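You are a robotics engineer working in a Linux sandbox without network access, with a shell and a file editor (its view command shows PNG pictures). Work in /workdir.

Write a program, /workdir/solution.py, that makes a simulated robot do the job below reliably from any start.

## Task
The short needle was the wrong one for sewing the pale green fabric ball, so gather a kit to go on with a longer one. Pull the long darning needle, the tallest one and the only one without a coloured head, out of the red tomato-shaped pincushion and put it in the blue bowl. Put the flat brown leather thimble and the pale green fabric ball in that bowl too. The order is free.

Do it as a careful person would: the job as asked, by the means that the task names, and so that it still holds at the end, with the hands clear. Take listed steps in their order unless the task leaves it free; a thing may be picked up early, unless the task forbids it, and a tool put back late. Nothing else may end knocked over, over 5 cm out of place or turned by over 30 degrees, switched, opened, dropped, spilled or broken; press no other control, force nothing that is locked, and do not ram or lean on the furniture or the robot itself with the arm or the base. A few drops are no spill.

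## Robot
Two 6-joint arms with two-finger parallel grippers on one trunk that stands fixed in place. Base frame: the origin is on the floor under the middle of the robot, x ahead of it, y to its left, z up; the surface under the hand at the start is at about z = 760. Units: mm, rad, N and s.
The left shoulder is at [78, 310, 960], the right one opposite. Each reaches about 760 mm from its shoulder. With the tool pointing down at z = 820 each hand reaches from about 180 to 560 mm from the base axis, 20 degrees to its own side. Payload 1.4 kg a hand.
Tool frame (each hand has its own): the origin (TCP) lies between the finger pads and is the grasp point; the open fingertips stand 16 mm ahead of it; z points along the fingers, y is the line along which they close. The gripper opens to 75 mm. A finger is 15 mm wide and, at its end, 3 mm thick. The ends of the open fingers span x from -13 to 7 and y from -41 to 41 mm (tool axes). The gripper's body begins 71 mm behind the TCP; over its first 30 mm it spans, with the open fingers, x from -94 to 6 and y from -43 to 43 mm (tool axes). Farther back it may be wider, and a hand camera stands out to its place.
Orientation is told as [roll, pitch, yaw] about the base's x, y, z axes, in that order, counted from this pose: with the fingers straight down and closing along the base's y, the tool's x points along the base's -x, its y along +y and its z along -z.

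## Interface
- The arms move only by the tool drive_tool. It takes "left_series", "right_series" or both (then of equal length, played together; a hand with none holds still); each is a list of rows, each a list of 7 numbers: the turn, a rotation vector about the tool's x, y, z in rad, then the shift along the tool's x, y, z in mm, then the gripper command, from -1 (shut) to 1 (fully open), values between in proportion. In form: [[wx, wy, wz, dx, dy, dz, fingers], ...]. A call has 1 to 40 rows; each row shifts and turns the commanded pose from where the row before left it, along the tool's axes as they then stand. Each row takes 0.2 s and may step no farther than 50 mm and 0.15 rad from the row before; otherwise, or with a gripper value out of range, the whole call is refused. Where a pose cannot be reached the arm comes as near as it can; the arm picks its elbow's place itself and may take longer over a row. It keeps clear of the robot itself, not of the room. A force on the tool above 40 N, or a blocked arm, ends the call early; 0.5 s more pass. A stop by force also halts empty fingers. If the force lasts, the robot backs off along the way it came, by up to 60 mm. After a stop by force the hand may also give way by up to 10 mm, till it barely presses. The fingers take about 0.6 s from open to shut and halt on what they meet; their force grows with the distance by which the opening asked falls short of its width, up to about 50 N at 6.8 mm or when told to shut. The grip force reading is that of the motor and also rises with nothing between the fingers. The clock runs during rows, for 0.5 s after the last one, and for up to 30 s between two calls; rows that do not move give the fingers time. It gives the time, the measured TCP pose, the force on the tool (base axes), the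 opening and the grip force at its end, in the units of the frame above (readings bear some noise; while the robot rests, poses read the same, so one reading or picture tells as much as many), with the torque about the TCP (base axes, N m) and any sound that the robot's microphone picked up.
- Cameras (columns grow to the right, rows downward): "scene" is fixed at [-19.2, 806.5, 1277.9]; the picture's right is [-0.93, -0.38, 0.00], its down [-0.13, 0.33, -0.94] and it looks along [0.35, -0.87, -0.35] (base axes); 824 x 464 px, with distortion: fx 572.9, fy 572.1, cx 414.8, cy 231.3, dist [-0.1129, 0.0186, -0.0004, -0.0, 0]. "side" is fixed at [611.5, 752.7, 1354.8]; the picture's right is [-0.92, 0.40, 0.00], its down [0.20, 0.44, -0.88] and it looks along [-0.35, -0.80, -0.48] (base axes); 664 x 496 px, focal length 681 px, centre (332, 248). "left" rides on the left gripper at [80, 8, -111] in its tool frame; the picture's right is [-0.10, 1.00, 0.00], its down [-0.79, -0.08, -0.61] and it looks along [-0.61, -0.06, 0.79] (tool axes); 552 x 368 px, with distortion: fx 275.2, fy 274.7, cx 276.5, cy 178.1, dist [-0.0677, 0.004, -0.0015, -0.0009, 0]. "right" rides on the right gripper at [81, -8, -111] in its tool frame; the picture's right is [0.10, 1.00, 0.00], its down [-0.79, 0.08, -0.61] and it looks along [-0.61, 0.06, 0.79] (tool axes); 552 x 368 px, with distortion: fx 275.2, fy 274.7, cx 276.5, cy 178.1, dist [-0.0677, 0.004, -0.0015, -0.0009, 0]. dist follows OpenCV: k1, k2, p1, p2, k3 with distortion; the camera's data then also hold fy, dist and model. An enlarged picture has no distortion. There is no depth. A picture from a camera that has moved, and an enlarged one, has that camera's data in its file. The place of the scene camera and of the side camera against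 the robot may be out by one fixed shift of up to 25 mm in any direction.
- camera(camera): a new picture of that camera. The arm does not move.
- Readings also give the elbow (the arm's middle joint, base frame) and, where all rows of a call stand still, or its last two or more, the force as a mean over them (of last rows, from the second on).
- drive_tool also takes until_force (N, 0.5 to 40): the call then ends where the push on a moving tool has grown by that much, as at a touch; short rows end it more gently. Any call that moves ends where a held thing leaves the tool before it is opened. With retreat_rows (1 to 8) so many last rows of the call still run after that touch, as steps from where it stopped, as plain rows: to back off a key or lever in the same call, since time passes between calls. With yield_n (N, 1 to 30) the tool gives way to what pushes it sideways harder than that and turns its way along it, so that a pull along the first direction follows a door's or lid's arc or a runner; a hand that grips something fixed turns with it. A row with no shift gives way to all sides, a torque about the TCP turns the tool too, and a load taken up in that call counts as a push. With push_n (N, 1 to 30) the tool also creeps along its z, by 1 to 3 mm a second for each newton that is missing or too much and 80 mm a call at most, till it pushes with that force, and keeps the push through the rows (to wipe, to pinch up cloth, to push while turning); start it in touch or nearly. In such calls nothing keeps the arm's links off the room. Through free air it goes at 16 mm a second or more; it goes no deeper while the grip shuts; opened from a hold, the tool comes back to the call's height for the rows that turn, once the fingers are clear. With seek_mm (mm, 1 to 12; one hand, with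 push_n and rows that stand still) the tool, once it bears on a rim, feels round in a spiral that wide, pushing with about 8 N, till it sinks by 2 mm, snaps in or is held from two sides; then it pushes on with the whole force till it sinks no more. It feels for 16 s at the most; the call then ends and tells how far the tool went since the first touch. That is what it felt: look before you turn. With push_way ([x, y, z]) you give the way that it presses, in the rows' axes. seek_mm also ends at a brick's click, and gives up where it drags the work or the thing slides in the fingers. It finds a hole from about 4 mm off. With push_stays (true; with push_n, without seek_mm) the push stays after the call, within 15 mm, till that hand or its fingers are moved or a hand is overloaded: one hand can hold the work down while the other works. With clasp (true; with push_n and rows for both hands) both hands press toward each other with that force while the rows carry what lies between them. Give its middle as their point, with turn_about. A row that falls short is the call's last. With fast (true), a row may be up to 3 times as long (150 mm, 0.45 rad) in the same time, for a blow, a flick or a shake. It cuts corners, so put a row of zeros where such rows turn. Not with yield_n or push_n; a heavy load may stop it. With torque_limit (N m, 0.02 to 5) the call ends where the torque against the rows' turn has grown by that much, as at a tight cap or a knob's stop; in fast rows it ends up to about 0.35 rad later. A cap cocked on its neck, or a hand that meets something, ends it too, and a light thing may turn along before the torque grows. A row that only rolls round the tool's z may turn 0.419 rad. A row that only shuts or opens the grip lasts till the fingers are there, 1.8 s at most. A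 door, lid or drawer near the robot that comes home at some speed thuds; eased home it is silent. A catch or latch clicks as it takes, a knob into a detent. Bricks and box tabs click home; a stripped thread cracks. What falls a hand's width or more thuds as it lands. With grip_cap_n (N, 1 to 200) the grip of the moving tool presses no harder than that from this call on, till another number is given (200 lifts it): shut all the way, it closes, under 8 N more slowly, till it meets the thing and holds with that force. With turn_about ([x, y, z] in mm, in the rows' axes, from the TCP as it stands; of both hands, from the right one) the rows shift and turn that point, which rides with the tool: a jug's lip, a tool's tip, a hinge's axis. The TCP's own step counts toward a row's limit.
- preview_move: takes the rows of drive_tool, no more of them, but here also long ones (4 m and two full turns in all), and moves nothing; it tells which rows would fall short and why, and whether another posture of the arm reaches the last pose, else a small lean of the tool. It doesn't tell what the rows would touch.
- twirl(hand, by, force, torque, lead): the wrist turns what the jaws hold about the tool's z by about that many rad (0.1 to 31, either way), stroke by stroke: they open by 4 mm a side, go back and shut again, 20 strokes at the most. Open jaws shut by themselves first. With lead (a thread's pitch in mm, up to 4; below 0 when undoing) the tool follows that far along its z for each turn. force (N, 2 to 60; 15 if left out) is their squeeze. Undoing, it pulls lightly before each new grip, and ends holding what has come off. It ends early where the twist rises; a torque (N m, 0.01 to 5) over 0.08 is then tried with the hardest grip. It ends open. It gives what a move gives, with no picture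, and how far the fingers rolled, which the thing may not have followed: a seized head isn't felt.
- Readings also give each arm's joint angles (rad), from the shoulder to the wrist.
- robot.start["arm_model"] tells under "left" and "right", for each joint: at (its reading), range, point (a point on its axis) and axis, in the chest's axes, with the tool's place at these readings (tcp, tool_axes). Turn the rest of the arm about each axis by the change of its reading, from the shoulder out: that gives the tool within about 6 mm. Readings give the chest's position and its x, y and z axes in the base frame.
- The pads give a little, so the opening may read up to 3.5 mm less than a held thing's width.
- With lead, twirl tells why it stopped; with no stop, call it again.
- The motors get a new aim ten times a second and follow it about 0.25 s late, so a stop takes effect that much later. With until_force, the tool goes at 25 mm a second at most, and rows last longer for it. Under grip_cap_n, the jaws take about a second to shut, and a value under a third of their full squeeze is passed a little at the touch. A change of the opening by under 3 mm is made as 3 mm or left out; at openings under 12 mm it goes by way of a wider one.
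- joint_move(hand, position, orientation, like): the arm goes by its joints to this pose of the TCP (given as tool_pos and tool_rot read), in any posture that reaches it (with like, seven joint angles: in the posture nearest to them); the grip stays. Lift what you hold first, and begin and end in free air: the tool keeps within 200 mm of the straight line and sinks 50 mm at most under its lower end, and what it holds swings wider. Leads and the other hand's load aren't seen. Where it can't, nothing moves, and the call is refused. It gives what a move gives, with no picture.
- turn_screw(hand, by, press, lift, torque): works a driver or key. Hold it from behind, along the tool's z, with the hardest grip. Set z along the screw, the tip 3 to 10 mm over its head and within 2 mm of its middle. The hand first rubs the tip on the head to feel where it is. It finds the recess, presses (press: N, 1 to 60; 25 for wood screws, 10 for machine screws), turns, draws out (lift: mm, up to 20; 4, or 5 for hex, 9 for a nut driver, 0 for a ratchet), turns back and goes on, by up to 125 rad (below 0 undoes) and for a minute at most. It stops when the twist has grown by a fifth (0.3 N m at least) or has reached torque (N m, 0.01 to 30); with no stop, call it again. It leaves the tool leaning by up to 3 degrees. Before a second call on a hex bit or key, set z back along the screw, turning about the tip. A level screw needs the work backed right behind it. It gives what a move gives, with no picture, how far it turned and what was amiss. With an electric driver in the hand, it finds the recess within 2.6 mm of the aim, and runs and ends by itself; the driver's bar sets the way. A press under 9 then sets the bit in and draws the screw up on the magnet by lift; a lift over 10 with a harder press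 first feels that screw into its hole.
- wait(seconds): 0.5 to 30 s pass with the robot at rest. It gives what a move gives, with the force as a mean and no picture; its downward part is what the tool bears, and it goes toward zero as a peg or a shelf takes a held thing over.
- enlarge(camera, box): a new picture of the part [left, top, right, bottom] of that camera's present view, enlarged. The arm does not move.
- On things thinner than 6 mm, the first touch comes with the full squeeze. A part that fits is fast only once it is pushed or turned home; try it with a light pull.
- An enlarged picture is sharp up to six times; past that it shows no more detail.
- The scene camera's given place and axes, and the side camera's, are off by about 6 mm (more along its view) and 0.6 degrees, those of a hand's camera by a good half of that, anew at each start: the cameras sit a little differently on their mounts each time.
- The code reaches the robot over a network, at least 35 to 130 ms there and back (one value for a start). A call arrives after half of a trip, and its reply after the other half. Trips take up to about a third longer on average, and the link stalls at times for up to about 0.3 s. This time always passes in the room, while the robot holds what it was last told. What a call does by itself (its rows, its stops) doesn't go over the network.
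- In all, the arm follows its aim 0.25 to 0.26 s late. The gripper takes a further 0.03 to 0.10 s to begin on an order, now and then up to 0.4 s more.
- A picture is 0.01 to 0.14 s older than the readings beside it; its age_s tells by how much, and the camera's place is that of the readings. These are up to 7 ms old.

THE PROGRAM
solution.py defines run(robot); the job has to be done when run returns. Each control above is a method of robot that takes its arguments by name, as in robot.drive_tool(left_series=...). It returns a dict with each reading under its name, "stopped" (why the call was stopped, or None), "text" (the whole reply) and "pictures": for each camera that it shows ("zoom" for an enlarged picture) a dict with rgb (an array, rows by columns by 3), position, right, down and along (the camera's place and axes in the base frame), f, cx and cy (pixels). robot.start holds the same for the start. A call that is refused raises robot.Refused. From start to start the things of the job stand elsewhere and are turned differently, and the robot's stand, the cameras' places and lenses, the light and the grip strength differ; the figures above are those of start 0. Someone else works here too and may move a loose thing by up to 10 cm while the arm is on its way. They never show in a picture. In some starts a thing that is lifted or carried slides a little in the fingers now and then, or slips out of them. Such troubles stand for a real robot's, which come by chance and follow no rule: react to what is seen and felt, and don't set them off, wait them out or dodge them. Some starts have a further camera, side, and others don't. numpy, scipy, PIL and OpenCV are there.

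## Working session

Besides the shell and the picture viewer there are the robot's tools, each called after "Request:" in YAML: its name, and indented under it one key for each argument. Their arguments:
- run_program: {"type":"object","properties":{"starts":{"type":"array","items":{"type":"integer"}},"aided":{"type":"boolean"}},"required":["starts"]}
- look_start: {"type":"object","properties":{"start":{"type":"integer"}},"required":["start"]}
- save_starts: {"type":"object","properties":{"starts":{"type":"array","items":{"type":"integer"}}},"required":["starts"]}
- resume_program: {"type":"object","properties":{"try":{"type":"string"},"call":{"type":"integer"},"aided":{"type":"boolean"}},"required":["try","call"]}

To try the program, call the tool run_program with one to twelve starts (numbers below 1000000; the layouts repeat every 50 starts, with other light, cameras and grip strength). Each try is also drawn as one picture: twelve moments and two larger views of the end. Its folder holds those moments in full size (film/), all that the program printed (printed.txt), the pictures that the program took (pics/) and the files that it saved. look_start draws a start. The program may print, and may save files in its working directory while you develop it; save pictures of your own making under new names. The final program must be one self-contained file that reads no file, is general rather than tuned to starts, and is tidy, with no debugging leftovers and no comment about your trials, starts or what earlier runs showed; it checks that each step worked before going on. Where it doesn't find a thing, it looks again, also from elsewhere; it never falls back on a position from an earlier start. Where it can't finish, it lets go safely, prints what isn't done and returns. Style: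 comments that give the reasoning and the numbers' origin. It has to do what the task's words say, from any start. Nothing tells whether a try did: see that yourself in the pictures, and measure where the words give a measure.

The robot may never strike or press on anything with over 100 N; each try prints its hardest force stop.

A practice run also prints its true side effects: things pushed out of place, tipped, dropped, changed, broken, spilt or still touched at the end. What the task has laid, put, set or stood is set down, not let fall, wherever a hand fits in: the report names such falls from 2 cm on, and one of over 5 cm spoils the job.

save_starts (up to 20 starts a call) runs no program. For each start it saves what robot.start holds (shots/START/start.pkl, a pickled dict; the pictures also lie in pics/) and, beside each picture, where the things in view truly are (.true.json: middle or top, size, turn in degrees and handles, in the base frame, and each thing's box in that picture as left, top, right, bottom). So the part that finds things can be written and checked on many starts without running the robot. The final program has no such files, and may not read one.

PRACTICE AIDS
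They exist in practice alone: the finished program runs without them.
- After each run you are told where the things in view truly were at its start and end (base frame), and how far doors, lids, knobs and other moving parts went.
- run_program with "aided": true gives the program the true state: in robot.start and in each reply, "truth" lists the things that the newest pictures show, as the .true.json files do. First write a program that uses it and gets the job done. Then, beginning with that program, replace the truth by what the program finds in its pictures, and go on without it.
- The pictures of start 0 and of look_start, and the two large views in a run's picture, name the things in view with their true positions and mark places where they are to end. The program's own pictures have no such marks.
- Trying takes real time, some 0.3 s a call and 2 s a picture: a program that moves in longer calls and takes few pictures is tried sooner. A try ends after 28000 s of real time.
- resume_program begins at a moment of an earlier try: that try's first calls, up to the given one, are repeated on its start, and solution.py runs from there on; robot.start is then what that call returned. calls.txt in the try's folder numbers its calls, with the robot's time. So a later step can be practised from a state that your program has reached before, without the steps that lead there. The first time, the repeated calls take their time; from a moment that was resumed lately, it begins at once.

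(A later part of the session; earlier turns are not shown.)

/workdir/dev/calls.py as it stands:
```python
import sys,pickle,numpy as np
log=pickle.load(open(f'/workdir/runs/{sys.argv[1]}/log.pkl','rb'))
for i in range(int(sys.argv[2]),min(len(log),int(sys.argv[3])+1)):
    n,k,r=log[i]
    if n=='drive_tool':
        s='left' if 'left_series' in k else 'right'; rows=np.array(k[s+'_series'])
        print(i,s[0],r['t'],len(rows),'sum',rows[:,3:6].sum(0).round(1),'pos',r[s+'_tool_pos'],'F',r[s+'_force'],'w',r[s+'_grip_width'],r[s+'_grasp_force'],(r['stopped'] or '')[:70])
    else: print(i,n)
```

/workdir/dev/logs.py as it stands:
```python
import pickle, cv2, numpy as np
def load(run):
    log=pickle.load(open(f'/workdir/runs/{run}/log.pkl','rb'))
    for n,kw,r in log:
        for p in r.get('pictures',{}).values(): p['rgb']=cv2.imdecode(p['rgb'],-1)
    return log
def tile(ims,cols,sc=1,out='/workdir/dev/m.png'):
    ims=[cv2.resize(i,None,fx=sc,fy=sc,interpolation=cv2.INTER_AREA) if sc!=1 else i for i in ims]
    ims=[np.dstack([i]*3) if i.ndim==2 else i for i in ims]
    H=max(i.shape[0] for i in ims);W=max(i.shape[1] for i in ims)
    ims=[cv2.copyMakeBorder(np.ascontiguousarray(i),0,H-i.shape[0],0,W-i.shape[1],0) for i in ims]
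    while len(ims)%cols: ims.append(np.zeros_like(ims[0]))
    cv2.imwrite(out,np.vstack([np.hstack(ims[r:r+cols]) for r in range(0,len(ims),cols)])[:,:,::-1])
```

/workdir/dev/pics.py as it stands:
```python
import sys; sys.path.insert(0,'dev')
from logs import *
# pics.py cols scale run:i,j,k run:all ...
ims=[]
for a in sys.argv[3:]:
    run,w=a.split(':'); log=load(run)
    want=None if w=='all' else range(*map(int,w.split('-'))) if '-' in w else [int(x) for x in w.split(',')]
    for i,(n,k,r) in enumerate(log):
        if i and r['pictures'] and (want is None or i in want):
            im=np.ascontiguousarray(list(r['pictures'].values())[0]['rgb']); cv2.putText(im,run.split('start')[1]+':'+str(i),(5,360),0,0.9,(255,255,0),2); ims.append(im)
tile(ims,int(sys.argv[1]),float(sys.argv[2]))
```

```bash
cd /workdir && cut -c1-200 runs/010_start12/notes.txt | head -60; python3 dev/pics.py 3 1 010_start2:97,106,109 010_start4:71,79,83
```

```text
[10] skew left True [ 4.8  0.3 -0.1] -5.37 offset [-0.8  0.3  2.6]
[11] survey ball (([ 431.2 -139.6  775.5] 1.14))
[11] survey pincushion (([580.3 142.6 782. ] 1.14))
[11] survey thimble (([ 505.3 -297.5  766. ] 0.92) ([626.5  51.1 766. ] 0.10))
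[11] survey bowl (([533.8  -2.4 803. ] 0.59))
[14] sight pincushion (([577.2 150.5 782. ] 1.12 0.00 True))
[23] skew left True [2.4 3.6 0.9] 0.89
[23] needle ([598.2 171.5 844.5] [0.2 0.3 0.9])
[27] shaft 0.95 [-5.2  4.2 -2.7] tilt 43.04 16.54
[29] at needle [0.9 0.1 0.2]
[30] squeeze 42.80 38.70
[33] in hand 0.93
[33] pulled [7.7 4.4 6.6] 42.50 True
[37] sight bowl (([530.   -6.1 803. ] 0.84 0.00 True))
[37] set down needle [ 1.  26.5 -4.5] axes z [ 0.2 -0.  -1. ] x [-0.2 -1.  -0. ]
[41] bowl shows 130 1.00
[42] down needle [  2.8  -1.8 -13. ] middle z 782.87 0.00 42.00
[48] sight bowl (([536.2 -12.1 803. ] 0.48 0.00 True))
[50] lying needle 0.80 [539.2 -13.5 767.5] 87.32 5
[60] skew right True [-1.8  1.   3.2] 4.00 offset [-2.4  1.9  3.8]
[61] survey ball (([ 437.3 -123.7  775.5] 1.17))
[61] survey pincushion (([572.6 171.5 782. ] 0.89))
[61] survey thimble (([ 519.8 -288.5  766. ] 0.94) ([ 426.8 -110.1  766. ] 0.16))
[61] survey bowl (([539.9  18.3 803. ] 0.40))
[64] sight thimble (([ 513. -293.  766.] 0.76 102.31 True))
[68] sight thimble (([ 515.2 -296.2  766. ] 0.73 282.96 True))
[71] touch thimble [0.7 0.5 5.2]
[72] grip thimble 18.60 16.50 [ 3.1  1.1 -0.2]
[76] sight bowl (([537.7  14.  803. ] 0.32 0.00 True))
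[80] sight bowl ()
[82] sound (thud, thud)
[84] !! stopped in row 1 (right hand): the held thing left the tool; the commanded  ()
[84] TROUBLE thimble the thimble is not in the fingers
[87] sight thimble (([ 423.2 -109.5  766. ] 0.18 266.08 True))
[99] sight thimble (([ 421.1 -107.8  766. ] 0.11 226.84 True))
[112] sight thimble ()
[116] sight thimble (([515.2 -37.6 766. ] 0.17 343.12 False) ([ 418.2 -105.4  766. ] 0.10 56.78 True))
[134] sight thimble ()
[137] sight thimble (([ 421.9 -106.   766. ] 0.10 232.15 True))
[156] sight thimble ()
[160] sight thimble ()
[160] TROUBLE thimble the thimble is nowhere to be seen
[163] sight thimble ()
[175] sight thimble ()
[188] sight thimble ()
[207] sight thimble ()
[210] sight thimble ()
[229] sight thimble ()
[231] !!  (right hand out of reach, approached as far as the arm can)
[233] sight thimble ()
[233] TROUBLE thimble the thimble is nowhere to be seen
[234] !!  (right hand out of reach, approached as far as the arm can)
[236] sight thimble ()
[249] sight thimble ()
[253] sight thimble ()
[266] sight thimble ()
[270] sight thimble (([511.9 -35.7 766. ] 0.16 156.85 True))
[288] sight thimble ()
[291] sight thimble ()
[310] sight thimble ()
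```

View /workdir/dev/m.png

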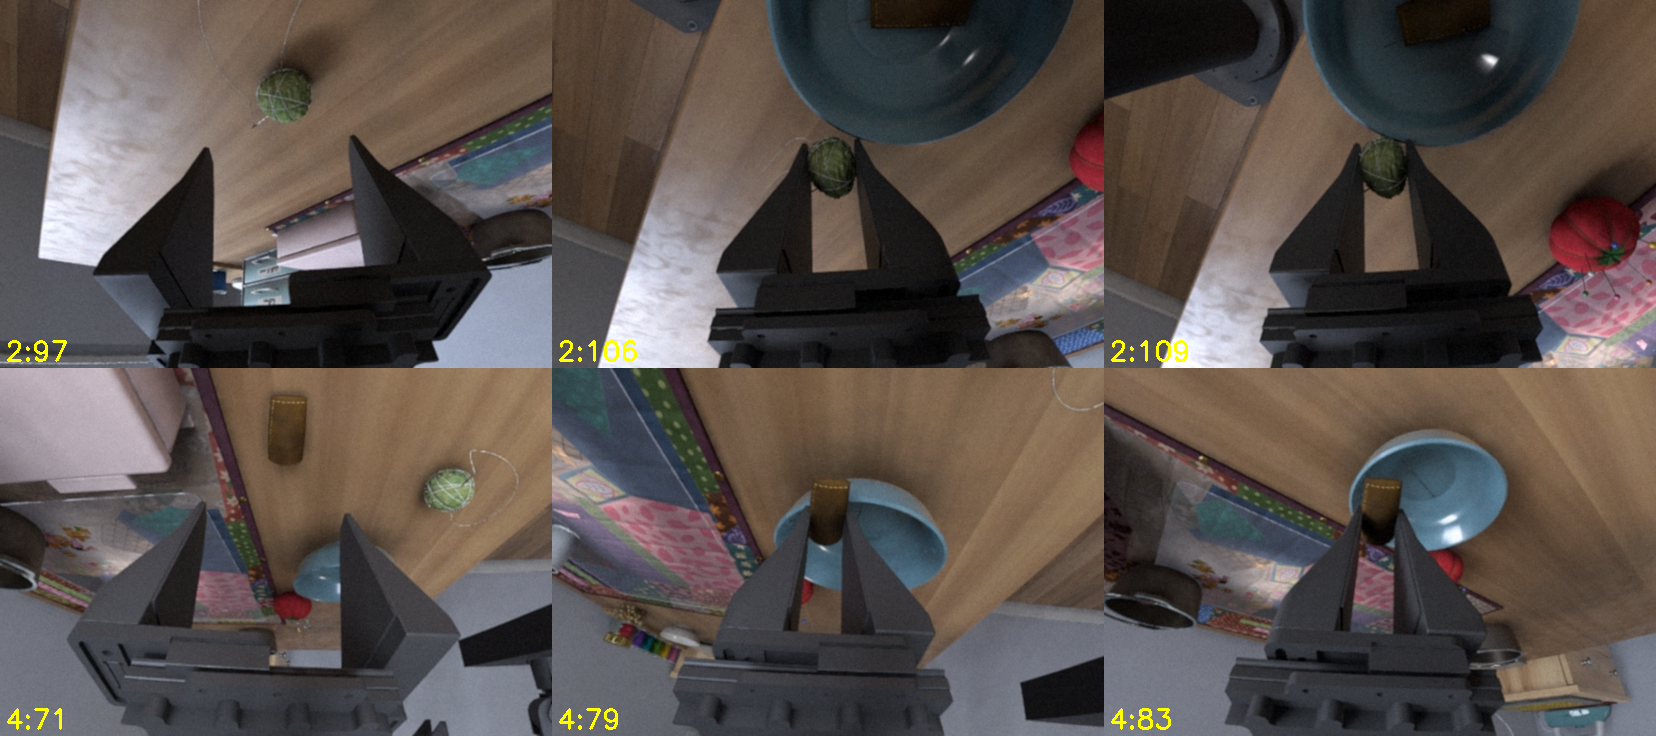

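```bash
cd /workdir && python3 - <<'E'
import pickle
log=pickle.load(open('runs/010_start2/log.pkl','rb'))
for i in (100,101,102):
    n,k,r=log[i]
    print(i,[x for x in r.keys() if not x.startswith('right')]); print(r['text'][:1500]); print('--')
E
python3 dev/calls.py 010_start2 38 47;python3 dev/calls.py 010_start2 68 86; echo; python3 dev/calls.py 010_start12 68 86
```

```text
100 ['stopped', 'text', 't', 'left_tool_pos', 'left_tool_rot', 'left_force', 'left_ft_torque', 'left_grip_width', 'left_grasp_force', 'left_joint angles', 'left_elbow', "left joints allow a turn about the tool's z of", 'chest position', 'chest axes', 'truth', 'pictures']
t: 156.7
left_tool_pos: [425.2, -66.2, 784.5]
left_tool_rot: [-0.065, -0.334, -0.766]
left_force: [-0.3, -0.5, 1.1]
left_ft_torque: [0.03, 0.07, 0.04]
left_grip_width: 54.0
left_grasp_force: 0.0
left_joint angles: [0.766, 0.99, 0.0, 1.141, 0.677, 1.506, 0.0]
left_elbow: [233.2, 132.7, 1105.0]
right_tool_pos: [272.2, -398.6, 985.8]
right_tool_rot: [0.011, 0.025, 0.108]
right_force: [-2.1, 1.1, -2.3]
right_ft_torque: [0.03, -0.02, -0.03]
right_grip_width: 74.9
right_grasp_force: 0.1
right_joint angles: [-0.351, 0.024, 0.0, 1.782, 1.361, 1.573, -0.459]
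right_elbow: [84.8, -309.2, 1224.1]
left joints allow a turn about the tool's z of: [2.094, -2.094]
chest position: [0.3, 0.1, 959.9]
chest axes: [[1.0, 0.0, 0.0], [0.0, 1.0, 0.0], [0.0, 0.0, 1.0]]
--
101 ['stopped', 'text', 't', 'left_tool_pos', 'left_tool_rot', 'left_force', 'left_mean force', 'left_ft_torque', 'left_grip_width', 'left_grasp_force', 'left_joint angles', 'left_elbow', "left joints allow a turn about the tool's z of", 'chest position', 'chest axes', 'truth', 'pictures']
t: 159.4
left_tool_pos: [425.9, -67.3, 774.2]
left_tool_rot: [-0.065, -0.337, -0.766]
left_force: [-0.9, 0.8, 5.6]
left_mean force: [-1.11, 0.26, 4.02]
left_ft_torque: [0.05, -0.1, 0.03]
left_grip_width: 54.0
left_grasp_force: 0.0
left_joint angles: [0.766, 1.007, 0.0, 1.15, 0.648, 1.506, 0.0]
left_elbow: [235.2, 131.1, 1101.0]
right_tool_pos: [272.3, -398.7, 985.9]
right_tool_rot: [0.009, 0.025, 0.108]
right_force: [-1.0, 1.2, -1.1]
right_mean force: [-2.19, 1.17, -1.24]
right_ft_torque: [0.02, -0.05, 0.04]
right_grip_width: 74.9
right_grasp_force: 0.1
right_joint angles: [-0.351, 0.024, 0.0, 1.782, 1.361, 1.573, -0.459]
right_elbow: [84.8, -309.2, 1224.1]
left joints allow a turn about the tool's z of: [2.094, -2.094]
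chest position: [0.2, 0.1, 959.9]
chest axes: [[1.0, 0.0, 0.0001], [0.0, 1.0, 0.0], [-0.0001, 0.0, 1.0]]
--
102 ['stopped', 'text', 't', 'left_tool_pos', 'left_tool_rot', 'left_force', 'left_mean force', 'left_ft_torque', 'left_grip_width', 'left_grasp_force', 'left_joint angles', 'left_elbow', "left joints allow a turn about the tool's z of", 'chest position', 'chest axes', 'truth', 'pictures']
t: 161.8
left_tool_pos: [429.3, -66.5, 773.7]
left_tool_rot: [-0.049, -0.347, -0.77]
left_force: [2.5, -1.1, 3.8]
left_mean force: [-0.64, 0.5, 3.87]
left_ft_torque: [0.06, 0.01, 0.07]
left_grip_width: 25.7
left_grasp_force: 15.2
left_joint angles: [0.766, 1.005, 0.0, 1.157, 0.63, 1.52, -0.003]
left_elbow: [235.0, 131.9, 1101.0]
right_tool_pos: [272.3, -398.7, 985.9]
right_tool_rot: [0.009, 0.025, 0.108]
right_force: [-1.6, -0.1, -0.7]
right_mean force: [-1.92, 1.11, -1.11]
right_ft_torque: [0.01, -0.02, 0.03]
right_grip_width: 74.9
right_grasp_force: 0.0
right_joint angles: [-0.351, 0.024, 0.0, 1.782, 1.361, 1.573, -0.459]
right_elbow: [84.8, -309.2, 1224.1]
left joints allow a turn about the tool's z of: [2.094, -2.094]
chest position: [0.3, 0.1, 959.9]
chest axes: [[1.0, 0.0, 0.0001], [0.0, 1.0, 0.0], [-0.0001, 0.0, 1.0]]
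--
38 l 59.5 4 sum [-2.5 -7.2 19.6] pos [417.2, 116.6, 824.9] F [-2.1, 1.3, -0.1] w 0.0 44.9 
39 l 61.2 5 sum [-2.6 -1.5 21.2] pos [419.4, 112.8, 803.7] F [0.2, 1.4, 1.1] w 0.0 44.8 
40 wait
41 camera
42 l 65.1 10 sum [0. 0. 0.] pos [419.5, 110.4, 793.1] F [-0.2, 1.2, 3.5] w 0.0 44.3 
43 l 66.7 4 sum [0. 0. 0.] pos [418.8, 110.3, 791.4] F [0.6, 0.0, 2.7] w 13.9 0.0 
44 l 68.7 7 sum [ 13.4   0.5 -56.8] pos [412.4, 111.4, 834.3] F [3.6, 0.2, -2.0] w 13.9 0.1 
45 l 69.8 2 sum [  7.6   5.6 -18.7] pos [408.1, 112.5, 855.7] F [2.2, -0.1, -1.2] w 13.9 0.1 
46 l 74.2 19 sum [ 22.9  -2.2 -13.3] pos [385.9, 105.3, 872.1] F [3.0, -1.6, 0.3] w 74.9 0.1 
47 wait
68 camera
69 r 104.8 5 sum [10.8 -3.4 27.9] pos [495.1, -234.4, 816.6] F [0.7, 0.0, 1.5] w 46.1 0.1 
70 r 106.5 5 sum [10.6  0.4 21.1] pos [492.5, -236.3, 794.0] F [0.1, 0.2, 1.7] w 46.1 0.1 
71 r 109.1 10 sum [0. 0. 0.] pos [492.2, -236.3, 779.1] F [-2.1, -0.1, 5.2] w 45.8 0.1 
72 r 111.7 4 sum [0. 0. 0.] pos [495.6, -237.0, 779.0] F [-3.8, 0.0, 4.1] w 18.5 17.8 
73 r 114.0 8 sum [-22.7  -2.1 -55.5] pos [489.3, -238.0, 818.9] F [0.0, 1.0, -2.5] w 18.7 18.0 
74 r 119.7 23 sum [-143.9  315.7   57.4] pos [391.8, 98.0, 834.6] F [-3.4, -4.9, -0.6] w 18.5 18.1 
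75 wait
76 camera
77 r 122.7 5 sum [ 0.  -6.9 24.8] pos [398.4, 101.1, 811.2] F [-6.7, -5.9, 0.0] w 18.5 17.6 
78 r 124.1 4 sum [-0.8 -4.5 12.1] pos [404.8, 103.1, 800.2] F [-5.1, -6.6, 0.6] w 18.5 17.9 
79 wait
80 camera
81 r 128.0 10 sum [0. 0. 0.] pos [407.7, 105.4, 790.2] F [-2.2, -2.3, 3.4] w 18.5 17.6 
82 r 129.8 4 sum [0. 0. 0.] pos [407.4, 105.3, 789.5] F [-2.6, -2.9, 2.8] w 32.4 0.1 
83 r 131.9 7 sum [-20.7   2.3 -55.5] pos [404.2, 101.4, 822.5] F [0.1, -0.4, -2.1] w 32.4 0.0 
84 r 133.1 3 sum [ -5.1   0.6 -27.7] pos [401.1, 98.0, 851.5] F [0.2, 0.0, -4.7] w 32.4 0.0 
85 r 134.3 3 sum [ 16.7  -1.3 -22.3] pos [389.5, 81.3, 870.9] F [2.8, 3.7, 0.0] w 74.9 0.0 
86 wait

68 camera
69 r 108.0 5 sum [ 6.2  1.1 29.6] pos [517.0, -290.7, 809.8] F [0.8, 0.1, 2.5] w 46.2 0.0 
70 r 109.9 6 sum [ 7.  -3.3 23.8] pos [515.0, -291.5, 785.4] F [-0.8, 0.8, 1.5] w 46.2 0.0 
71 r 112.5 10 sum [0. 0. 0.] pos [515.1, -291.5, 778.1] F [-2.0, 0.4, 4.3] w 46.2 0.0 
72 r 115.7 4 sum [0. 0. 0.] pos [517.5, -290.9, 777.9] F [-1.7, 0.3, 4.7] w 18.6 16.5 
73 r 117.8 7 sum [-18.5   4.5 -56.8] pos [511.2, -291.0, 815.7] F [-0.5, 0.5, -2.2] w 18.6 16.1 
74 r 122.8 19 sum [214.6 145.8 -71.9] pos [537.3, -18.4, 831.3] F [-0.2, -0.7, -0.2] w 18.6 15.9 
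75 wait
76 camera
77 r 125.3 3 sum [-17.1   3.1 -30.6] pos [531.9, -21.9, 850.2] F [1.1, -0.7, -3.0] w 18.6 15.9 
78 r 129.1 16 sum [ 19.2 -16.4 -30.6] pos [497.0, -34.4, 871.5] F [2.6, 2.2, -2.1] w 18.6 15.6 
79 wait
80 camera
81 r 134.1 13 sum [ 180.8  -62.6 -184.3] pos [300.3, -168.6, 990.2] F [2.9, 1.5, 0.8] w 16.0 17.4 
82 wait
83 camera
84 r 135.8 5 sum [-69.2   9.6  52.7] pos [300.1, -168.6, 990.4] F [-0.6, 0.2, 0.4] w 0.0 37.7 stopped in row 1 (right hand): the held thing left the tool; the comma
85 r 137.7 6 sum [39.5 -7.6 93.2] pos [282.6, -180.6, 893.2] F [1.6, 1.2, 1.1] w 75.0 0.1 
86 wait
```

```bash
cd /workdir && cat src/c_find.py; python3 dev/pics.py 3 1 010_start12:37,48,76,80,83,68
```

```text
# ------------------------------------------------------------------------------ finding things

class Sighting:
    """Where a thing was seen: its middle, how clearly, and the way it lies if it is long."""

    def __init__(self, place, score, heading=0.0, whole=True, size=0.0):
        self.place, self.score, self.heading, self.whole, self.size = place, score, heading, whole, size


def distinct(sightings, merit):
    """The best sighting of each place, the best of all first."""
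    best = []
    for sighting in sorted(sightings, key=merit, reverse=True):
        if sighting.score > 0.08 and all(apart(sighting.place, other.place) > 30 for other in best):
            best.append(sighting)
    return best


class Patch:
    """A region of a picture that stands out in some colour measure."""

    def __init__(self, view, contour, measure, free):
        self.view = view
        self.fill = cv2.contourArea(contour) / cv2.contourArea(cv2.convexHull(contour))
        self.outline = contour[:, 0].astype(float)
        along = np.roll(self.outline, -3, axis=0) - np.roll(self.outline, 3, axis=0)
        outward = unit(along[:, ::-1] * [1, -1] + 1e-9) * np.sign(cv2.contourArea(contour, True))
        self.inner, self.outer = self.outline - 2 * outward, self.outline + 2.5 * outward
        self.true_edge = sample(free, self.outer) > 0.9     # not cut by hand or picture's edge
        self.step = sample(measure, self.inner) - sample(measure, self.outer)
        spokes = self.outline - self.outline.mean(axis=0)
        self.body = self.outline - np.array([0.2, 0.5, 0.8])[:, None, None] * spokes
        ring = self.outline + np.array([0.5, 1.0])[:, None, None] * spokes
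        self.ring = ring[sample(free, ring) > 0.9]

    def inside(self, image):
        return np.median(sample(image, self.body))

    def plain_ground(self, hue):
        """1 where most of the surroundings have one hue, as the table has; less on patchwork."""
        around = sample(hue, self.ring) if len(self.ring) else np.zeros(1)
        return 0.35 + 0.65 * likeness(np.median(np.abs(around - np.median(around))), 0, 0.05)

    def sharpness(self):
        """The step in the measure that most of the outline shows."""
        return np.mean(np.minimum(self.step[self.true_edge], 1.5 * np.median(self.step[self.true_edge])))

    def as_round(self, z):
        """Middle on the level z and the two half widths, were this a round thing."""
        rays = self.view.rays(cv2.convexHull(self.outline.astype(np.float32))[:, 0])
        facing = Rotation.align_vectors([UP], [unit(rays.mean(axis=0))])[0]
        local = facing.apply(rays)
        moments = cv2.moments((1000 * local[:, :2] / local[:, 2:]).astype(np.float32))
        ray = facing.inv().apply([moments["m10"], moments["m01"], 1000 * moments["m00"]])
        offset = ray * (z - self.view.eye[2]) / min(ray[2], -1e-3)
        half_widths = 2e-3 * np.sqrt(np.linalg.eigvalsh(second_moments(moments)))
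        return self.view.eye + offset, half_widths * np.linalg.norm(offset)


def second_moments(moments):
    return np.array([[moments["mu20"], moments["mu11"]], [moments["mu11"], moments["mu02"]]]) / moments["m00"]


def in_work_area(place):
    return all(low < value < high for value, (low, high) in zip(place, WORK_AREA))


def patches(view, measure, levels, z, radius):
    """Regions of about that radius at height z, cut from the measure at each level in turn.

    No one threshold suits all lights, so all are tried and the shapes decide.
    """
    free = view.free()
    for level in levels:
        mask = cv2.morphologyEx((measure > level) * free, cv2.MORPH_OPEN, np.ones((3, 3)))
        for contour in cv2.findContours(mask, cv2.RETR_LIST, cv2.CHAIN_APPROX_NONE)[0]:
            area = cv2.contourArea(contour, True)       # holes come with the other sign
            if area > -40:
                continue
            place = view.on_plane(contour[:, 0].mean(axis=0), z)[0]
            if in_work_area(place) and 0.35 < np.sqrt(-area / np.pi) / view.scale(place) / radius < 1.9:
                patch = Patch(view, contour, measure, free.astype(np.float32))
                if patch.true_edge.mean() > 0.3:
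                    yield patch


def likeness(value, wanted, tolerance):
    return np.exp(-0.5 * ((value - wanted) / tolerance) ** 2)


def find_ball(view, ground=TABLE):
    """Round, of the ball's size, and greener than both the wood and the bowl."""
    red, green, blue = view.log_colours()
    measure = np.minimum(green - red + 0.1, green - blue + 0.02)
    measure = cv2.morphologyEx(measure, cv2.MORPH_CLOSE, np.ones((3, 3)))   # over its white threads
    for patch in patches(view, measure, np.arange(-0.12, 0.3, 0.03), ground + BALL_RADIUS, BALL_RADIUS):
        if patch.inside(green - blue) < 0.1 or patch.inside(green - red) < -0.05:
            continue
        place, (narrow, wide) = patch.as_round(ground + BALL_RADIUS)
        score = (likeness(narrow, BALL_RADIUS - 0.7, 2.5) * likeness(wide, BALL_RADIUS + 0.5, 2.5)
                 * likeness(patch.fill, 0.97, 0.12) * min(patch.sharpness() / 0.12, 1.2)
                 * patch.plain_ground(red - green))
        yield Sighting(place, score, whole=patch.true_edge.mean() > 0.9)


def find_cushion(view, ground=TABLE):
    """Round, of the pincushion's size, and of a deeper red than anything on the quilt."""
    red, green, _ = view.log_colours()
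    z = ground + CUSHION_HEIGHT / 2
    measure = cv2.morphologyEx(red - green, cv2.MORPH_CLOSE, np.ones((5, 5)))    # over its seams
    for patch in patches(view, measure, np.arange(0.6, 1.4, 0.1), z, CUSHION_RADIUS):
        place, (narrow, wide) = patch.as_round(z)
        score = (likeness(narrow, CUSHION_RADIUS - 4, 5) * likeness(wide, CUSHION_RADIUS + 1, 5)
                 * likeness(patch.fill, 1, 0.2) * min(patch.sharpness() / 0.5, 1.2))
        yield Sighting(place, score, whole=patch.true_edge.mean() > 0.9)


def thimble_shape(place, heading):
    """Points on the thimble: a sleeve, oval at its mouth and sewn flat at its other end."""
    angles = np.arange(12) * np.pi / 6
    mouth = np.column_stack([np.full(12, -1.0), np.cos(angles), np.sin(angles)])
    seam = [(1, side, top) for side in (-0.85, 0.85) for top in (-0.2, 0.2)]
    points = np.vstack([mouth, seam]) * [THIMBLE_LENGTH, THIMBLE_WIDTH, THIMBLE_HEIGHT] / 2
    return place + points @ turn(np.radians(heading) * UP).T


def fit_thimble(view, brightness, place, heading):
    """Slide and turn the thimble's silhouette onto sharp edges; a shadow's edges are soft."""
    shifts = np.mgrid[-8:8.1:0.7, -8:8.1:0.7].reshape(2, -1).T * view.scale(place)
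    fits = []
    for tried in heading + np.add.outer((0, 180), np.arange(-24, 25, 6)).ravel():
        outline = cv2.convexHull(view.pixels(thimble_shape(place, tried)).astype(np.float32))[:, 0]
        edges = np.tanh(edge_steps(brightness, np.vstack([outline, outline[0]]), shifts) / 0.2).mean(axis=1)
        fits.append((edges.max(), tried, *shifts[edges.argmax()]))
    edges, heading, *shift = max(fits)
    return edges, view.on_plane(view.pixels(place) + shift, place[2])[0], heading


def find_thimble(view, ground=TABLE):
    """A sharp-edged brown oblong of the thimble's size; it has least blue against the wood."""
    red, green, blue = view.log_colours()
    z = ground + THIMBLE_HEIGHT / 2
    measure = -blue - 3 * np.maximum(blue - green, 0)     # the quilt's dark hem is purplish
    rough = []
    for patch in patches(view, measure, -np.arange(2.4, 4.9, 0.1), z, 18):
        if patch.inside(red - blue) < 0.2 or not 0.05 < patch.inside(red - green) < 0.55:
            continue
        moments = cv2.moments(view.on_plane(patch.outline, z)[:, :2].astype(np.float32))
        place = np.array([moments["m10"] / moments["m00"], moments["m01"] / moments["m00"], z])
        variances, directions = np.linalg.eigh(second_moments(moments))
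        width, length = np.sqrt(12 * variances)         # sides of the like rectangle
        # Its shadow and, seen aslant, its thickness add some mm to the outline.
        score = (likeness(length, THIMBLE_LENGTH + 2, 11) * likeness(width, THIMBLE_WIDTH, 7)
                 * likeness(patch.fill, 0.97, 0.25) * min(patch.sharpness() / 0.4, 1)
                 * patch.plain_ground(red - green))
        rough.append(Sighting(place, score, bearing(directions[:, 1]), patch.true_edge.mean() > 0.9))
    for guess in distinct(rough, lambda sighting: sighting.score)[:4]:
        edges, place, heading = fit_thimble(view, blue, guess.place, guess.heading)
        body = view.pixels(np.vstack([place + f * (thimble_shape(place, heading) - place) for f in (0.3, 0.6)]))
        brown = np.mean((np.abs(sample(red - green, body) - 0.3) < 0.2) & (sample(green - blue, body) > 0.1))
        yield Sighting(place, guess.score ** 0.5 * max(edges, 0) ** 1.5 * brown ** 4, heading, guess.whole)


def find_bowl(view, ground=TABLE):
    """A blue region bounded by a circle of the rim's size; gives the rim's middle."""
    red, _, blue = view.log_colours()
    z = ground + BOWL_DEPTH
    rough = []
    for patch in patches(view, blue - red, np.arange(-0.25, 0.6, 0.07), z, BOWL_RADIUS):
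        edge = view.on_plane(patch.outline, z)[:, :2]
        outward = unit(view.on_plane(patch.outer, z)[:, :2] - edge + 1e-9)
        # On the near side the outer wall shows below the rim, so that side is left out.
        rim = patch.true_edge & (outward @ unit(edge.mean(axis=0) - view.eye[:2]) > -0.3)
        if patch.inside(blue - red) < 0.1 or rim.sum() < 20:
            continue
        fit = least_squares(
            lambda c: np.r_[np.linalg.norm(edge[rim] - c[:2], axis=1) - c[2], c[2] - BOWL_RADIUS],
            np.r_[np.median(edge[rim] - BOWL_RADIUS * outward[rim], axis=0), BOWL_RADIUS], loss="cauchy")
        on_circle = np.abs(np.linalg.norm(edge - fit.x[:2], axis=1) - fit.x[2]) < 2.5
        arc = 10 * len(set(bearing((edge[on_circle & patch.true_edge] - fit.x[:2]).T) // 10))
        score = likeness(fit.x[2], BOWL_RADIUS, 9) * min(arc / 200, 1) * on_circle[rim].mean() ** 0.5
        rough.append(Sighting(np.r_[fit.x[:2], z], score, size=fit.x[2]))
    free = view.free().astype(np.float32)
    for guess in distinct(rough, lambda sighting: sighting.score)[:3]:
        # The rim is bluer than wood, and lighter than the quilt's blue and its own outer wall.
        circle = guess.size * compass(np.arange(0, 360, 6))
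        rings = [view.pixels(guess.place + size * circle) for size in np.arange(0.94, 1.09, 0.01)]
        shown = sample(free, rings[-1]) > 0.9
        steps = [-np.diff([sample(image, ring) for ring in rings[k::3]], axis=0).min(axis=0)
                 for image in (blue, blue - red) for k in range(3)]
        edges = np.tanh(np.max(steps, axis=0) / 0.15)[shown].sum() / max(shown.sum(), 30)
        inside = view.pixels(guess.place + np.array([0.6, 0.75, 0.9])[:, None, None] * circle)
        blues = np.sum(sample((blue - red) * free, inside) > 0.05) / max(sample(free, inside).sum(), 30)
        yield Sighting(guess.place, guess.score * edges ** 2 * blues ** 2, whole=shown.mean() > 0.55)


def find_in_bowl(view, bowl, name):
    """The ball or the thimble among the bowl's blue, by colour alone: one may half hide the other."""
    red, green, blue = view.log_colours()
    coloured = (green - blue > 0.1) & ((red - green < 0.08) if name == "ball" else (red - green > 0.14))
    inside = np.zeros(red.shape, np.uint8)
    cv2.fillConvexPoly(inside, view.pixels(bowl + (BOWL_RADIUS - 9) * compass(np.arange(0, 360, 10))).astype(np.int32), 1)
    mask = cv2.morphologyEx(coloured * inside * view.free(), cv2.MORPH_OPEN, np.ones((3, 3)))
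    z = TABLE + BOWL_SECTION[1][0] + BULK[name][1]
    area = mask.sum() / view.scale(at_height(bowl, z)) ** 2
    note("in bowl", name, area)
    if area < 200:      # mm^2, a quarter of either thing
        return None
    return Sighting(view.on_plane(np.argwhere(mask).mean(axis=0)[::-1], z)[0], 1.0)


def bowl_shows(view, bowl):
    """Whether the picture is blue where the inner wall of a bowl at this place would be."""
    red, _, blue = view.log_colours()
    wall = view.pixels(np.vstack([at_height(bowl, TABLE + height) + radius * compass(np.arange(0, 360, 10))
                                  for radius, height in zip(*BOWL_SECTION)][:-1]))
    shown = sample(view.free().astype(np.float32), wall) > 0.9
    note("bowl shows", shown.sum(), np.mean(sample(blue - red, wall[shown]) > 0))
    return np.sum(sample(blue - red, wall[shown]) > 0) >= 0.5 * shown.sum()


FINDERS = {"ball": find_ball, "pincushion": find_cushion, "thimble": find_thimble, "bowl": find_bowl}
```

View /workdir/dev/m.png

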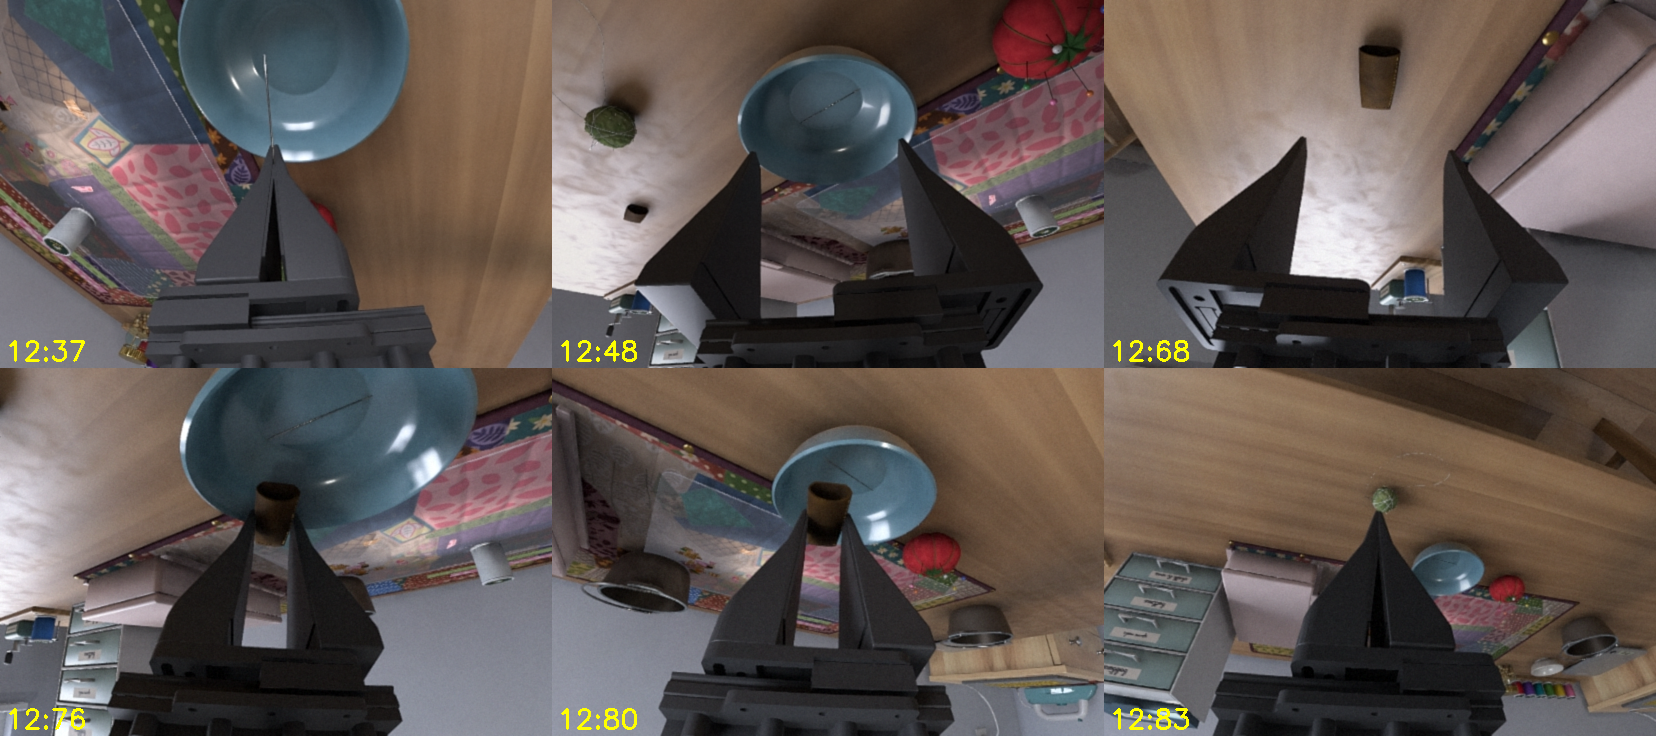

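```bash
cd /workdir && cat src/b_view.py; cat dev/t3.py dev/rv.py
```

```text
# ------------------------------------------------------------------------------ pictures

class View:
    """A hand camera's picture, with the arm's best knowledge of where the camera was."""

    def __init__(self, picture, arm):
        self.rgb = np.ascontiguousarray(picture["rgb"])
        f = picture["f"]
        self.matrix = np.array([[f, 0, picture["cx"]],
                                [0, picture.get("fy", f), picture["cy"]], [0, 0, 1]])
        self.distortion = np.array(picture.get("dist", np.zeros(5)), float)
        self.tcp, self.tool, self.opening = arm.p, arm.R, arm.width
        self.eye = arm.p + arm.R @ arm.camera_place
        self.axes = arm.R @ arm.camera_axes

    def shift(self, rotation, offset):
        """Correct the hand's pose by a turn about the TCP and an offset."""
        self.eye = self.tcp + rotation @ (self.eye - self.tcp) + offset
        self.tcp = self.tcp + offset
        self.axes, self.tool = rotation @ self.axes, rotation @ self.tool

    def pixels(self, points):
        points = np.asarray(points, float)
        local = (points - self.eye) @ self.axes
        x, y = np.moveaxis(local[..., :2] / np.maximum(local[..., 2:], 1.0), -1, 0)
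        k1, k2, p1, p2, _ = self.distortion
        r2 = np.minimum(x * x + y * y, 3.0)     # the lens model holds only in the picture
        gain = 1 + k1 * r2 + k2 * r2 * r2
        bent = np.stack([x * gain + 2 * p1 * x * y + p2 * (r2 + 2 * x * x),
                         y * gain + 2 * p2 * x * y + p1 * (r2 + 2 * y * y)], axis=-1)
        return bent * self.matrix.diagonal()[:2] + self.matrix[:2, 2]

    def rays(self, pixels):
        pixels = np.asarray(pixels, float).reshape(-1, 1, 2)
        flat = cv2.undistortPoints(pixels, self.matrix, self.distortion)[:, 0]
        return unit(np.column_stack([flat, np.ones(len(flat))])) @ self.axes.T

    def on_plane(self, pixels, z):
        """Where the pixels' rays meet the level z; rays that never do end far away."""
        rays = self.rays(pixels)
        return self.eye + rays * ((z - self.eye[2]) / np.minimum(rays[:, 2:], -1e-3))

    def scale(self, point):
        """Pixels per mm at a point."""
        return self.matrix[0, 0] / max((point - self.eye) @ self.axes[:, 2], 1.0)

    def free(self, margin=1.5):
        """Mask of the pixels that the hand itself doesn't cover."""
        mask = np.ones(self.rgb.shape[:2], np.uint8)
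        body = np.array(list(product((8, -94), (-70, 70), (-56, -95))))
        for part in (finger_points(self.opening, 1, (0, 25)), finger_points(self.opening, -1, (0, 25)),
                     finger_points(self.opening, 1, (25, 75)), finger_points(self.opening, -1, (25, 75)),
                     body):
            outline = cv2.convexHull(self.pixels(self.tcp + part @ self.tool.T).astype(np.int32))
            cv2.fillConvexPoly(mask, outline, 0)
            cv2.polylines(mask, [outline], True, 0, int(2 * margin * self.scale(self.tcp)) + 1)
        return mask

    def log_colours(self):
        """Logarithms of red, green and blue: their differences don't depend on brightness."""
        return cv2.split(np.log(cv2.GaussianBlur(self.rgb.astype(np.float32), (0, 0), 0.8) + 6))


def sample(image, pixels):
    return map_coordinates(image, [pixels[..., 1], pixels[..., 0]], order=1, cval=0.0)


def edge_steps(image, corners, shifts):
    """Outside less inside along a line of corners (turning right), for each shift of the line."""
    lengths = np.r_[0, np.linalg.norm(np.diff(corners, axis=0), axis=1).cumsum()]
    line = np.column_stack([np.interp(np.linspace(0, lengths[-1], 61), lengths, c) for c in corners.T])
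    middles, outward = (line[1:] + line[:-1]) / 2, 1.2 * unit(np.diff(line, axis=0))[:, ::-1] * [1, -1]
    return sample(image, middles + outward + shifts[:, None]) - sample(image, middles - outward + shifts[:, None])


def find_camera_offset(views):
    """How far the camera sits from its assumed place (tool axes), from the open fingertips.

    The outline of each fingertip is slid over the pictures till it has dark inside and
    bright outside; the camera is then put where it would see the tips there.
    """
    view = views[0]
    brightness = [np.log(v.rgb.max(axis=2) + 10.0) for v in views]
    shifts = np.mgrid[-18:18:0.5, -18:18:0.5].reshape(2, -1).T
    tips, seen = [], []
    for side in (-1, 1):
        # The open tips' inner faces are 38 from the middle (41 outside, 3 thick).
        corners = np.array([(-TIP_X - 24 * FLARE, 38, TIP_Z - 24), (-TIP_X, 38, TIP_Z),
                            (TIP_X, 38, TIP_Z), (TIP_X, 41, TIP_Z), (TIP_X, 44.5, TIP_Z - 24)])
        corners = view.tcp + (corners * [1, side, 1]) @ view.tool.T
        outline = view.pixels(corners)
        contrast = sum(edge_steps(image, outline[::side], shifts).clip(-0.2, 0.6).mean(axis=1)
                       for image in brightness)
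        tips.append(corners[2])
        seen.append(outline[2] + shifts[contrast.argmax()])
    fit = least_squares(lambda d: (view.pixels(tips - view.tool @ d) - seen).ravel(), np.zeros(3))
    # The mount is off by a few mm; more than that, or tips that disagree, is a false match.
    return fit.x if np.abs(fit.fun).max() < 1.5 and np.linalg.norm(fit.x) < 14 else None


def matched_rays(views):
    """Features seen in two views: the views' numbers and the two rays, for all pairs."""
    sift = cv2.SIFT_create(2000, contrastThreshold=0.015)
    features = []
    for view in views:
        grey = cv2.createCLAHE(2.0, (4, 4)).apply(cv2.cvtColor(view.rgb, cv2.COLOR_RGB2GRAY))
        spots, looks = sift.detectAndCompute(grey, view.free(margin=4))
        features.append((view.rays([s.pt for s in spots]), np.sqrt(looks / looks.sum(axis=1, keepdims=True)))
                        if len(spots) > 10 else None)
    rows = [np.empty((0, 8))]
    for a, b in combinations([i for i, f in enumerate(features) if f], 2):
        pairs = cv2.BFMatcher().knnMatch(features[a][1], features[b][1], k=2)
        rows += [np.r_[a, b, features[a][0][m.queryIdx], features[b][0][m.trainIdx]]
                 for m, runner_up in pairs if m.distance < 0.8 * runner_up.distance]
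    rows = np.vstack(rows)
    return rows[:, 0].astype(int), rows[:, 1].astype(int), rows[:, 2:5], rows[:, 5:]


def adjust_views(views, doubt_degrees, doubt_height):
    """Move the views till matched rays meet, and meet on the cloth where they are near it.

    The readings' error is nearly the same in neighbouring poses: one common turn and height
    offset, and per view only the joints' play (about 0.25 degrees and 1 mm). Returns the
    common part, or None, with the views untouched, where too few features agree.
    """
    a, b, ray_a, ray_b = matched_rays(views)
    tcps = np.array([v.tcp for v in views])
    arms = np.array([v.eye - v.tcp for v in views])
    spread = np.r_[[np.radians(doubt_degrees)] * 3, doubt_height,
                   ([np.radians(0.25)] * 3 + [1.0] * 3) * len(views)]

    def corrections(x):
        own = x[4:].reshape(-1, 6)
        return turn(own[:, :3]) @ turn(x[:3]), own[:, 3:] + x[3] * UP

    def misses(x):
        """Per match: how far the rays pass each other (pixels), and where (mm over the cloth)."""
        rotations, offsets = corrections(x)
        eyes = tcps + offsets + np.einsum("nij,nj->ni", rotations, arms)
        u = np.einsum("nij,nj->ni", rotations[a], ray_a)
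        v = np.einsum("nij,nj->ni", rotations[b], ray_b)
        base, normal = eyes[b] - eyes[a], np.cross(u, v)
        along = (np.cross(base, v) * normal).sum(1) / np.maximum((normal ** 2).sum(1), 1e-9)
        gap = (unit(np.cross(base, u)) * v).sum(1) * views[0].matrix[0, 0]
        return gap, eyes[a, 2] + along * u[:, 2] - CLOTH

    def refine(x, gap_scale, height_scale):
        """One Gauss-Newton step, with weights that ignore what is far beyond the scales."""
        residual = np.concatenate(misses(x))
        jacobian = np.column_stack([(np.concatenate(misses(x + step)) - residual) / step.sum()
                                    for step in np.diag(spread * 1e-3)])
        scales = np.repeat([gap_scale, height_scale], len(a))
        weights = 1 / (scales * (1 + (residual / scales) ** 2)) ** 2
        return x - np.linalg.solve(jacobian.T * weights @ jacobian + np.diag(spread ** -2),
                                   jacobian.T @ (weights * residual) + x / spread ** 2)

    if len(a) < 40:
        return None
    x = np.zeros(len(spread))
    for gap_scale in (20, 10, 5, 3, 2, 1, 1):
        x = refine(x, gap_scale, 1e9)
    gap, height = misses(x)
    levels = np.arange(-25.0, 26.0)
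    x[3] -= levels[(np.abs(height[np.abs(gap) < 1.5] - levels[:, None]) < 5).sum(1).argmax()]
    for height_scale in (8, 6, 4, 3, 3, 3):
        x = refine(x, 0.7, height_scale)
    gap, height = misses(x)
    agree = (np.abs(gap) < 1) & (np.abs(height) < 4)
    if min(np.sum(agree & ((a == i) | (b == i))) for i in range(len(views))) < 15 \
            or np.linalg.norm(x[:3]) > np.radians(10):
        return None
    for view, rotation, offset in zip(views, *corrections(x)):
        view.shift(rotation, offset)
    return turn(x[:3]), x[3]

from rv import *
# t3.py name runs-glob : true/false scores
name=sys.argv[1]; key={'thimble':'leather thimble','ball':'fabric ball','bowl':'scrap bowl','pincushion':'pincushion'}[name]
T=[];F=[];ims=[]
def crop(v,p,txt):
    u,w=v.pixels(p).astype(int); h=int(min(130,(90 if name=='bowl' else 45)*v.scale(p))); im=cv2.copyMakeBorder(v.rgb,200,200,200,200,0)[w+200-h:w+200+h,u+200-h:u+200+h]
    if im.size==0: return np.zeros((160,160,3),np.uint8)
    im=cv2.resize(im,(160,160)); cv2.putText(im,txt,(2,12),0,0.42,(255,255,0),1); return im
for run in sorted(sum((glob.glob('runs/'+g) for g in sys.argv[2:]),[])):
    log,V=run_views(run[5:]); n={}; last={}
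    for i,v in V.items():
        last.update(v.truth); n[v.side]=n.get(v.side,0)+1
        if v.zoom or n[v.side]<=3 or key not in last: continue
        t=last[key]; P=np.array(t['centre'],float)
        if name!='bowl' and P[2]>{'ball':778,'thimble':769,'pincushion':790}[name]: continue
        if name=='bowl': P[2]=803
        S=distinct(list(FINDERS[name](v)),lambda s:s.score); tag=run.split('start')[1]+':'+str(i)
        px=v.pixels(P+np.array([[0,0,0],[20,0,0],[-20,0,0],[0,20,0],[0,-20,0]])); vis=(sample(v.free().astype(float),px)>0.9).all() and np.linalg.norm(P-v.eye)<330
        good=[s for s in S if apart(s.place,P)<28]
        if vis and key in v.truth: T.append((good[0].score if good else 0,tag,getattr(good[0],'dbg',()) if good else (),apart(good[0].place,P) if good else 0,(good[0].heading-t['yaw']+90)%180-90 if good else 0,crop(v,P,tag+' %.2f'%(good[0].score if good else 0))))
        F+=[(s.score,tag,getattr(s,'dbg',()),crop(v,s.place,tag+' F%.2f'%s.score)) for s in S if s not in good]
T.sort(key=lambda a:a[0]);F.sort(key=lambda a:-a[0])
print('true',len(T),np.percentile([t[0] for t in T],[0,5,10,25,50,90]).round(2).tolist(),'err',np.percentile([t[3] for t in T],[50,90]),'head',np.percentile([abs(t[4]) for t in T],[50,90,100]))
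for t in T[:8]: print(' T %.2f'%t[0],t[1],np.round(t[2],2).tolist(),end=';')
print('\nfalse',len(F))
for t in F[:8]: print(' F %.2f'%t[0],t[1],np.round(t[2],2).tolist(),end=';')
print()
tile([t[-1] for t in T[:16]]+[t[-1] for t in F[:16]],8)
import sys,glob,time; sys.path.insert(0,'/workdir/dev')
from logs import *
for f in sorted(glob.glob('/workdir/src/[a-z]_*.py')): exec(compile(open(f).read(),f,'exec'))
def note(*a): pass
np.set_printoptions(suppress=True,precision=1,linewidth=200)
def run_views(run):
    log=load(run); out={}
    for i,d in pickle.load(open(f'/workdir/runs/{run}/views.pkl','rb')):
        v=View.__new__(View); v.__dict__.update(d); v.rgb=np.ascontiguousarray(list(log[i][2]['pictures'].values())[0]['rgb'])
        v.truth={t['name']:t for t in log[i][2].get('truth',[])}; v.zoom=log[i][0]=='enlarge'; v.side=log[i][1]['camera']; out[i]=v
    return log,out
```

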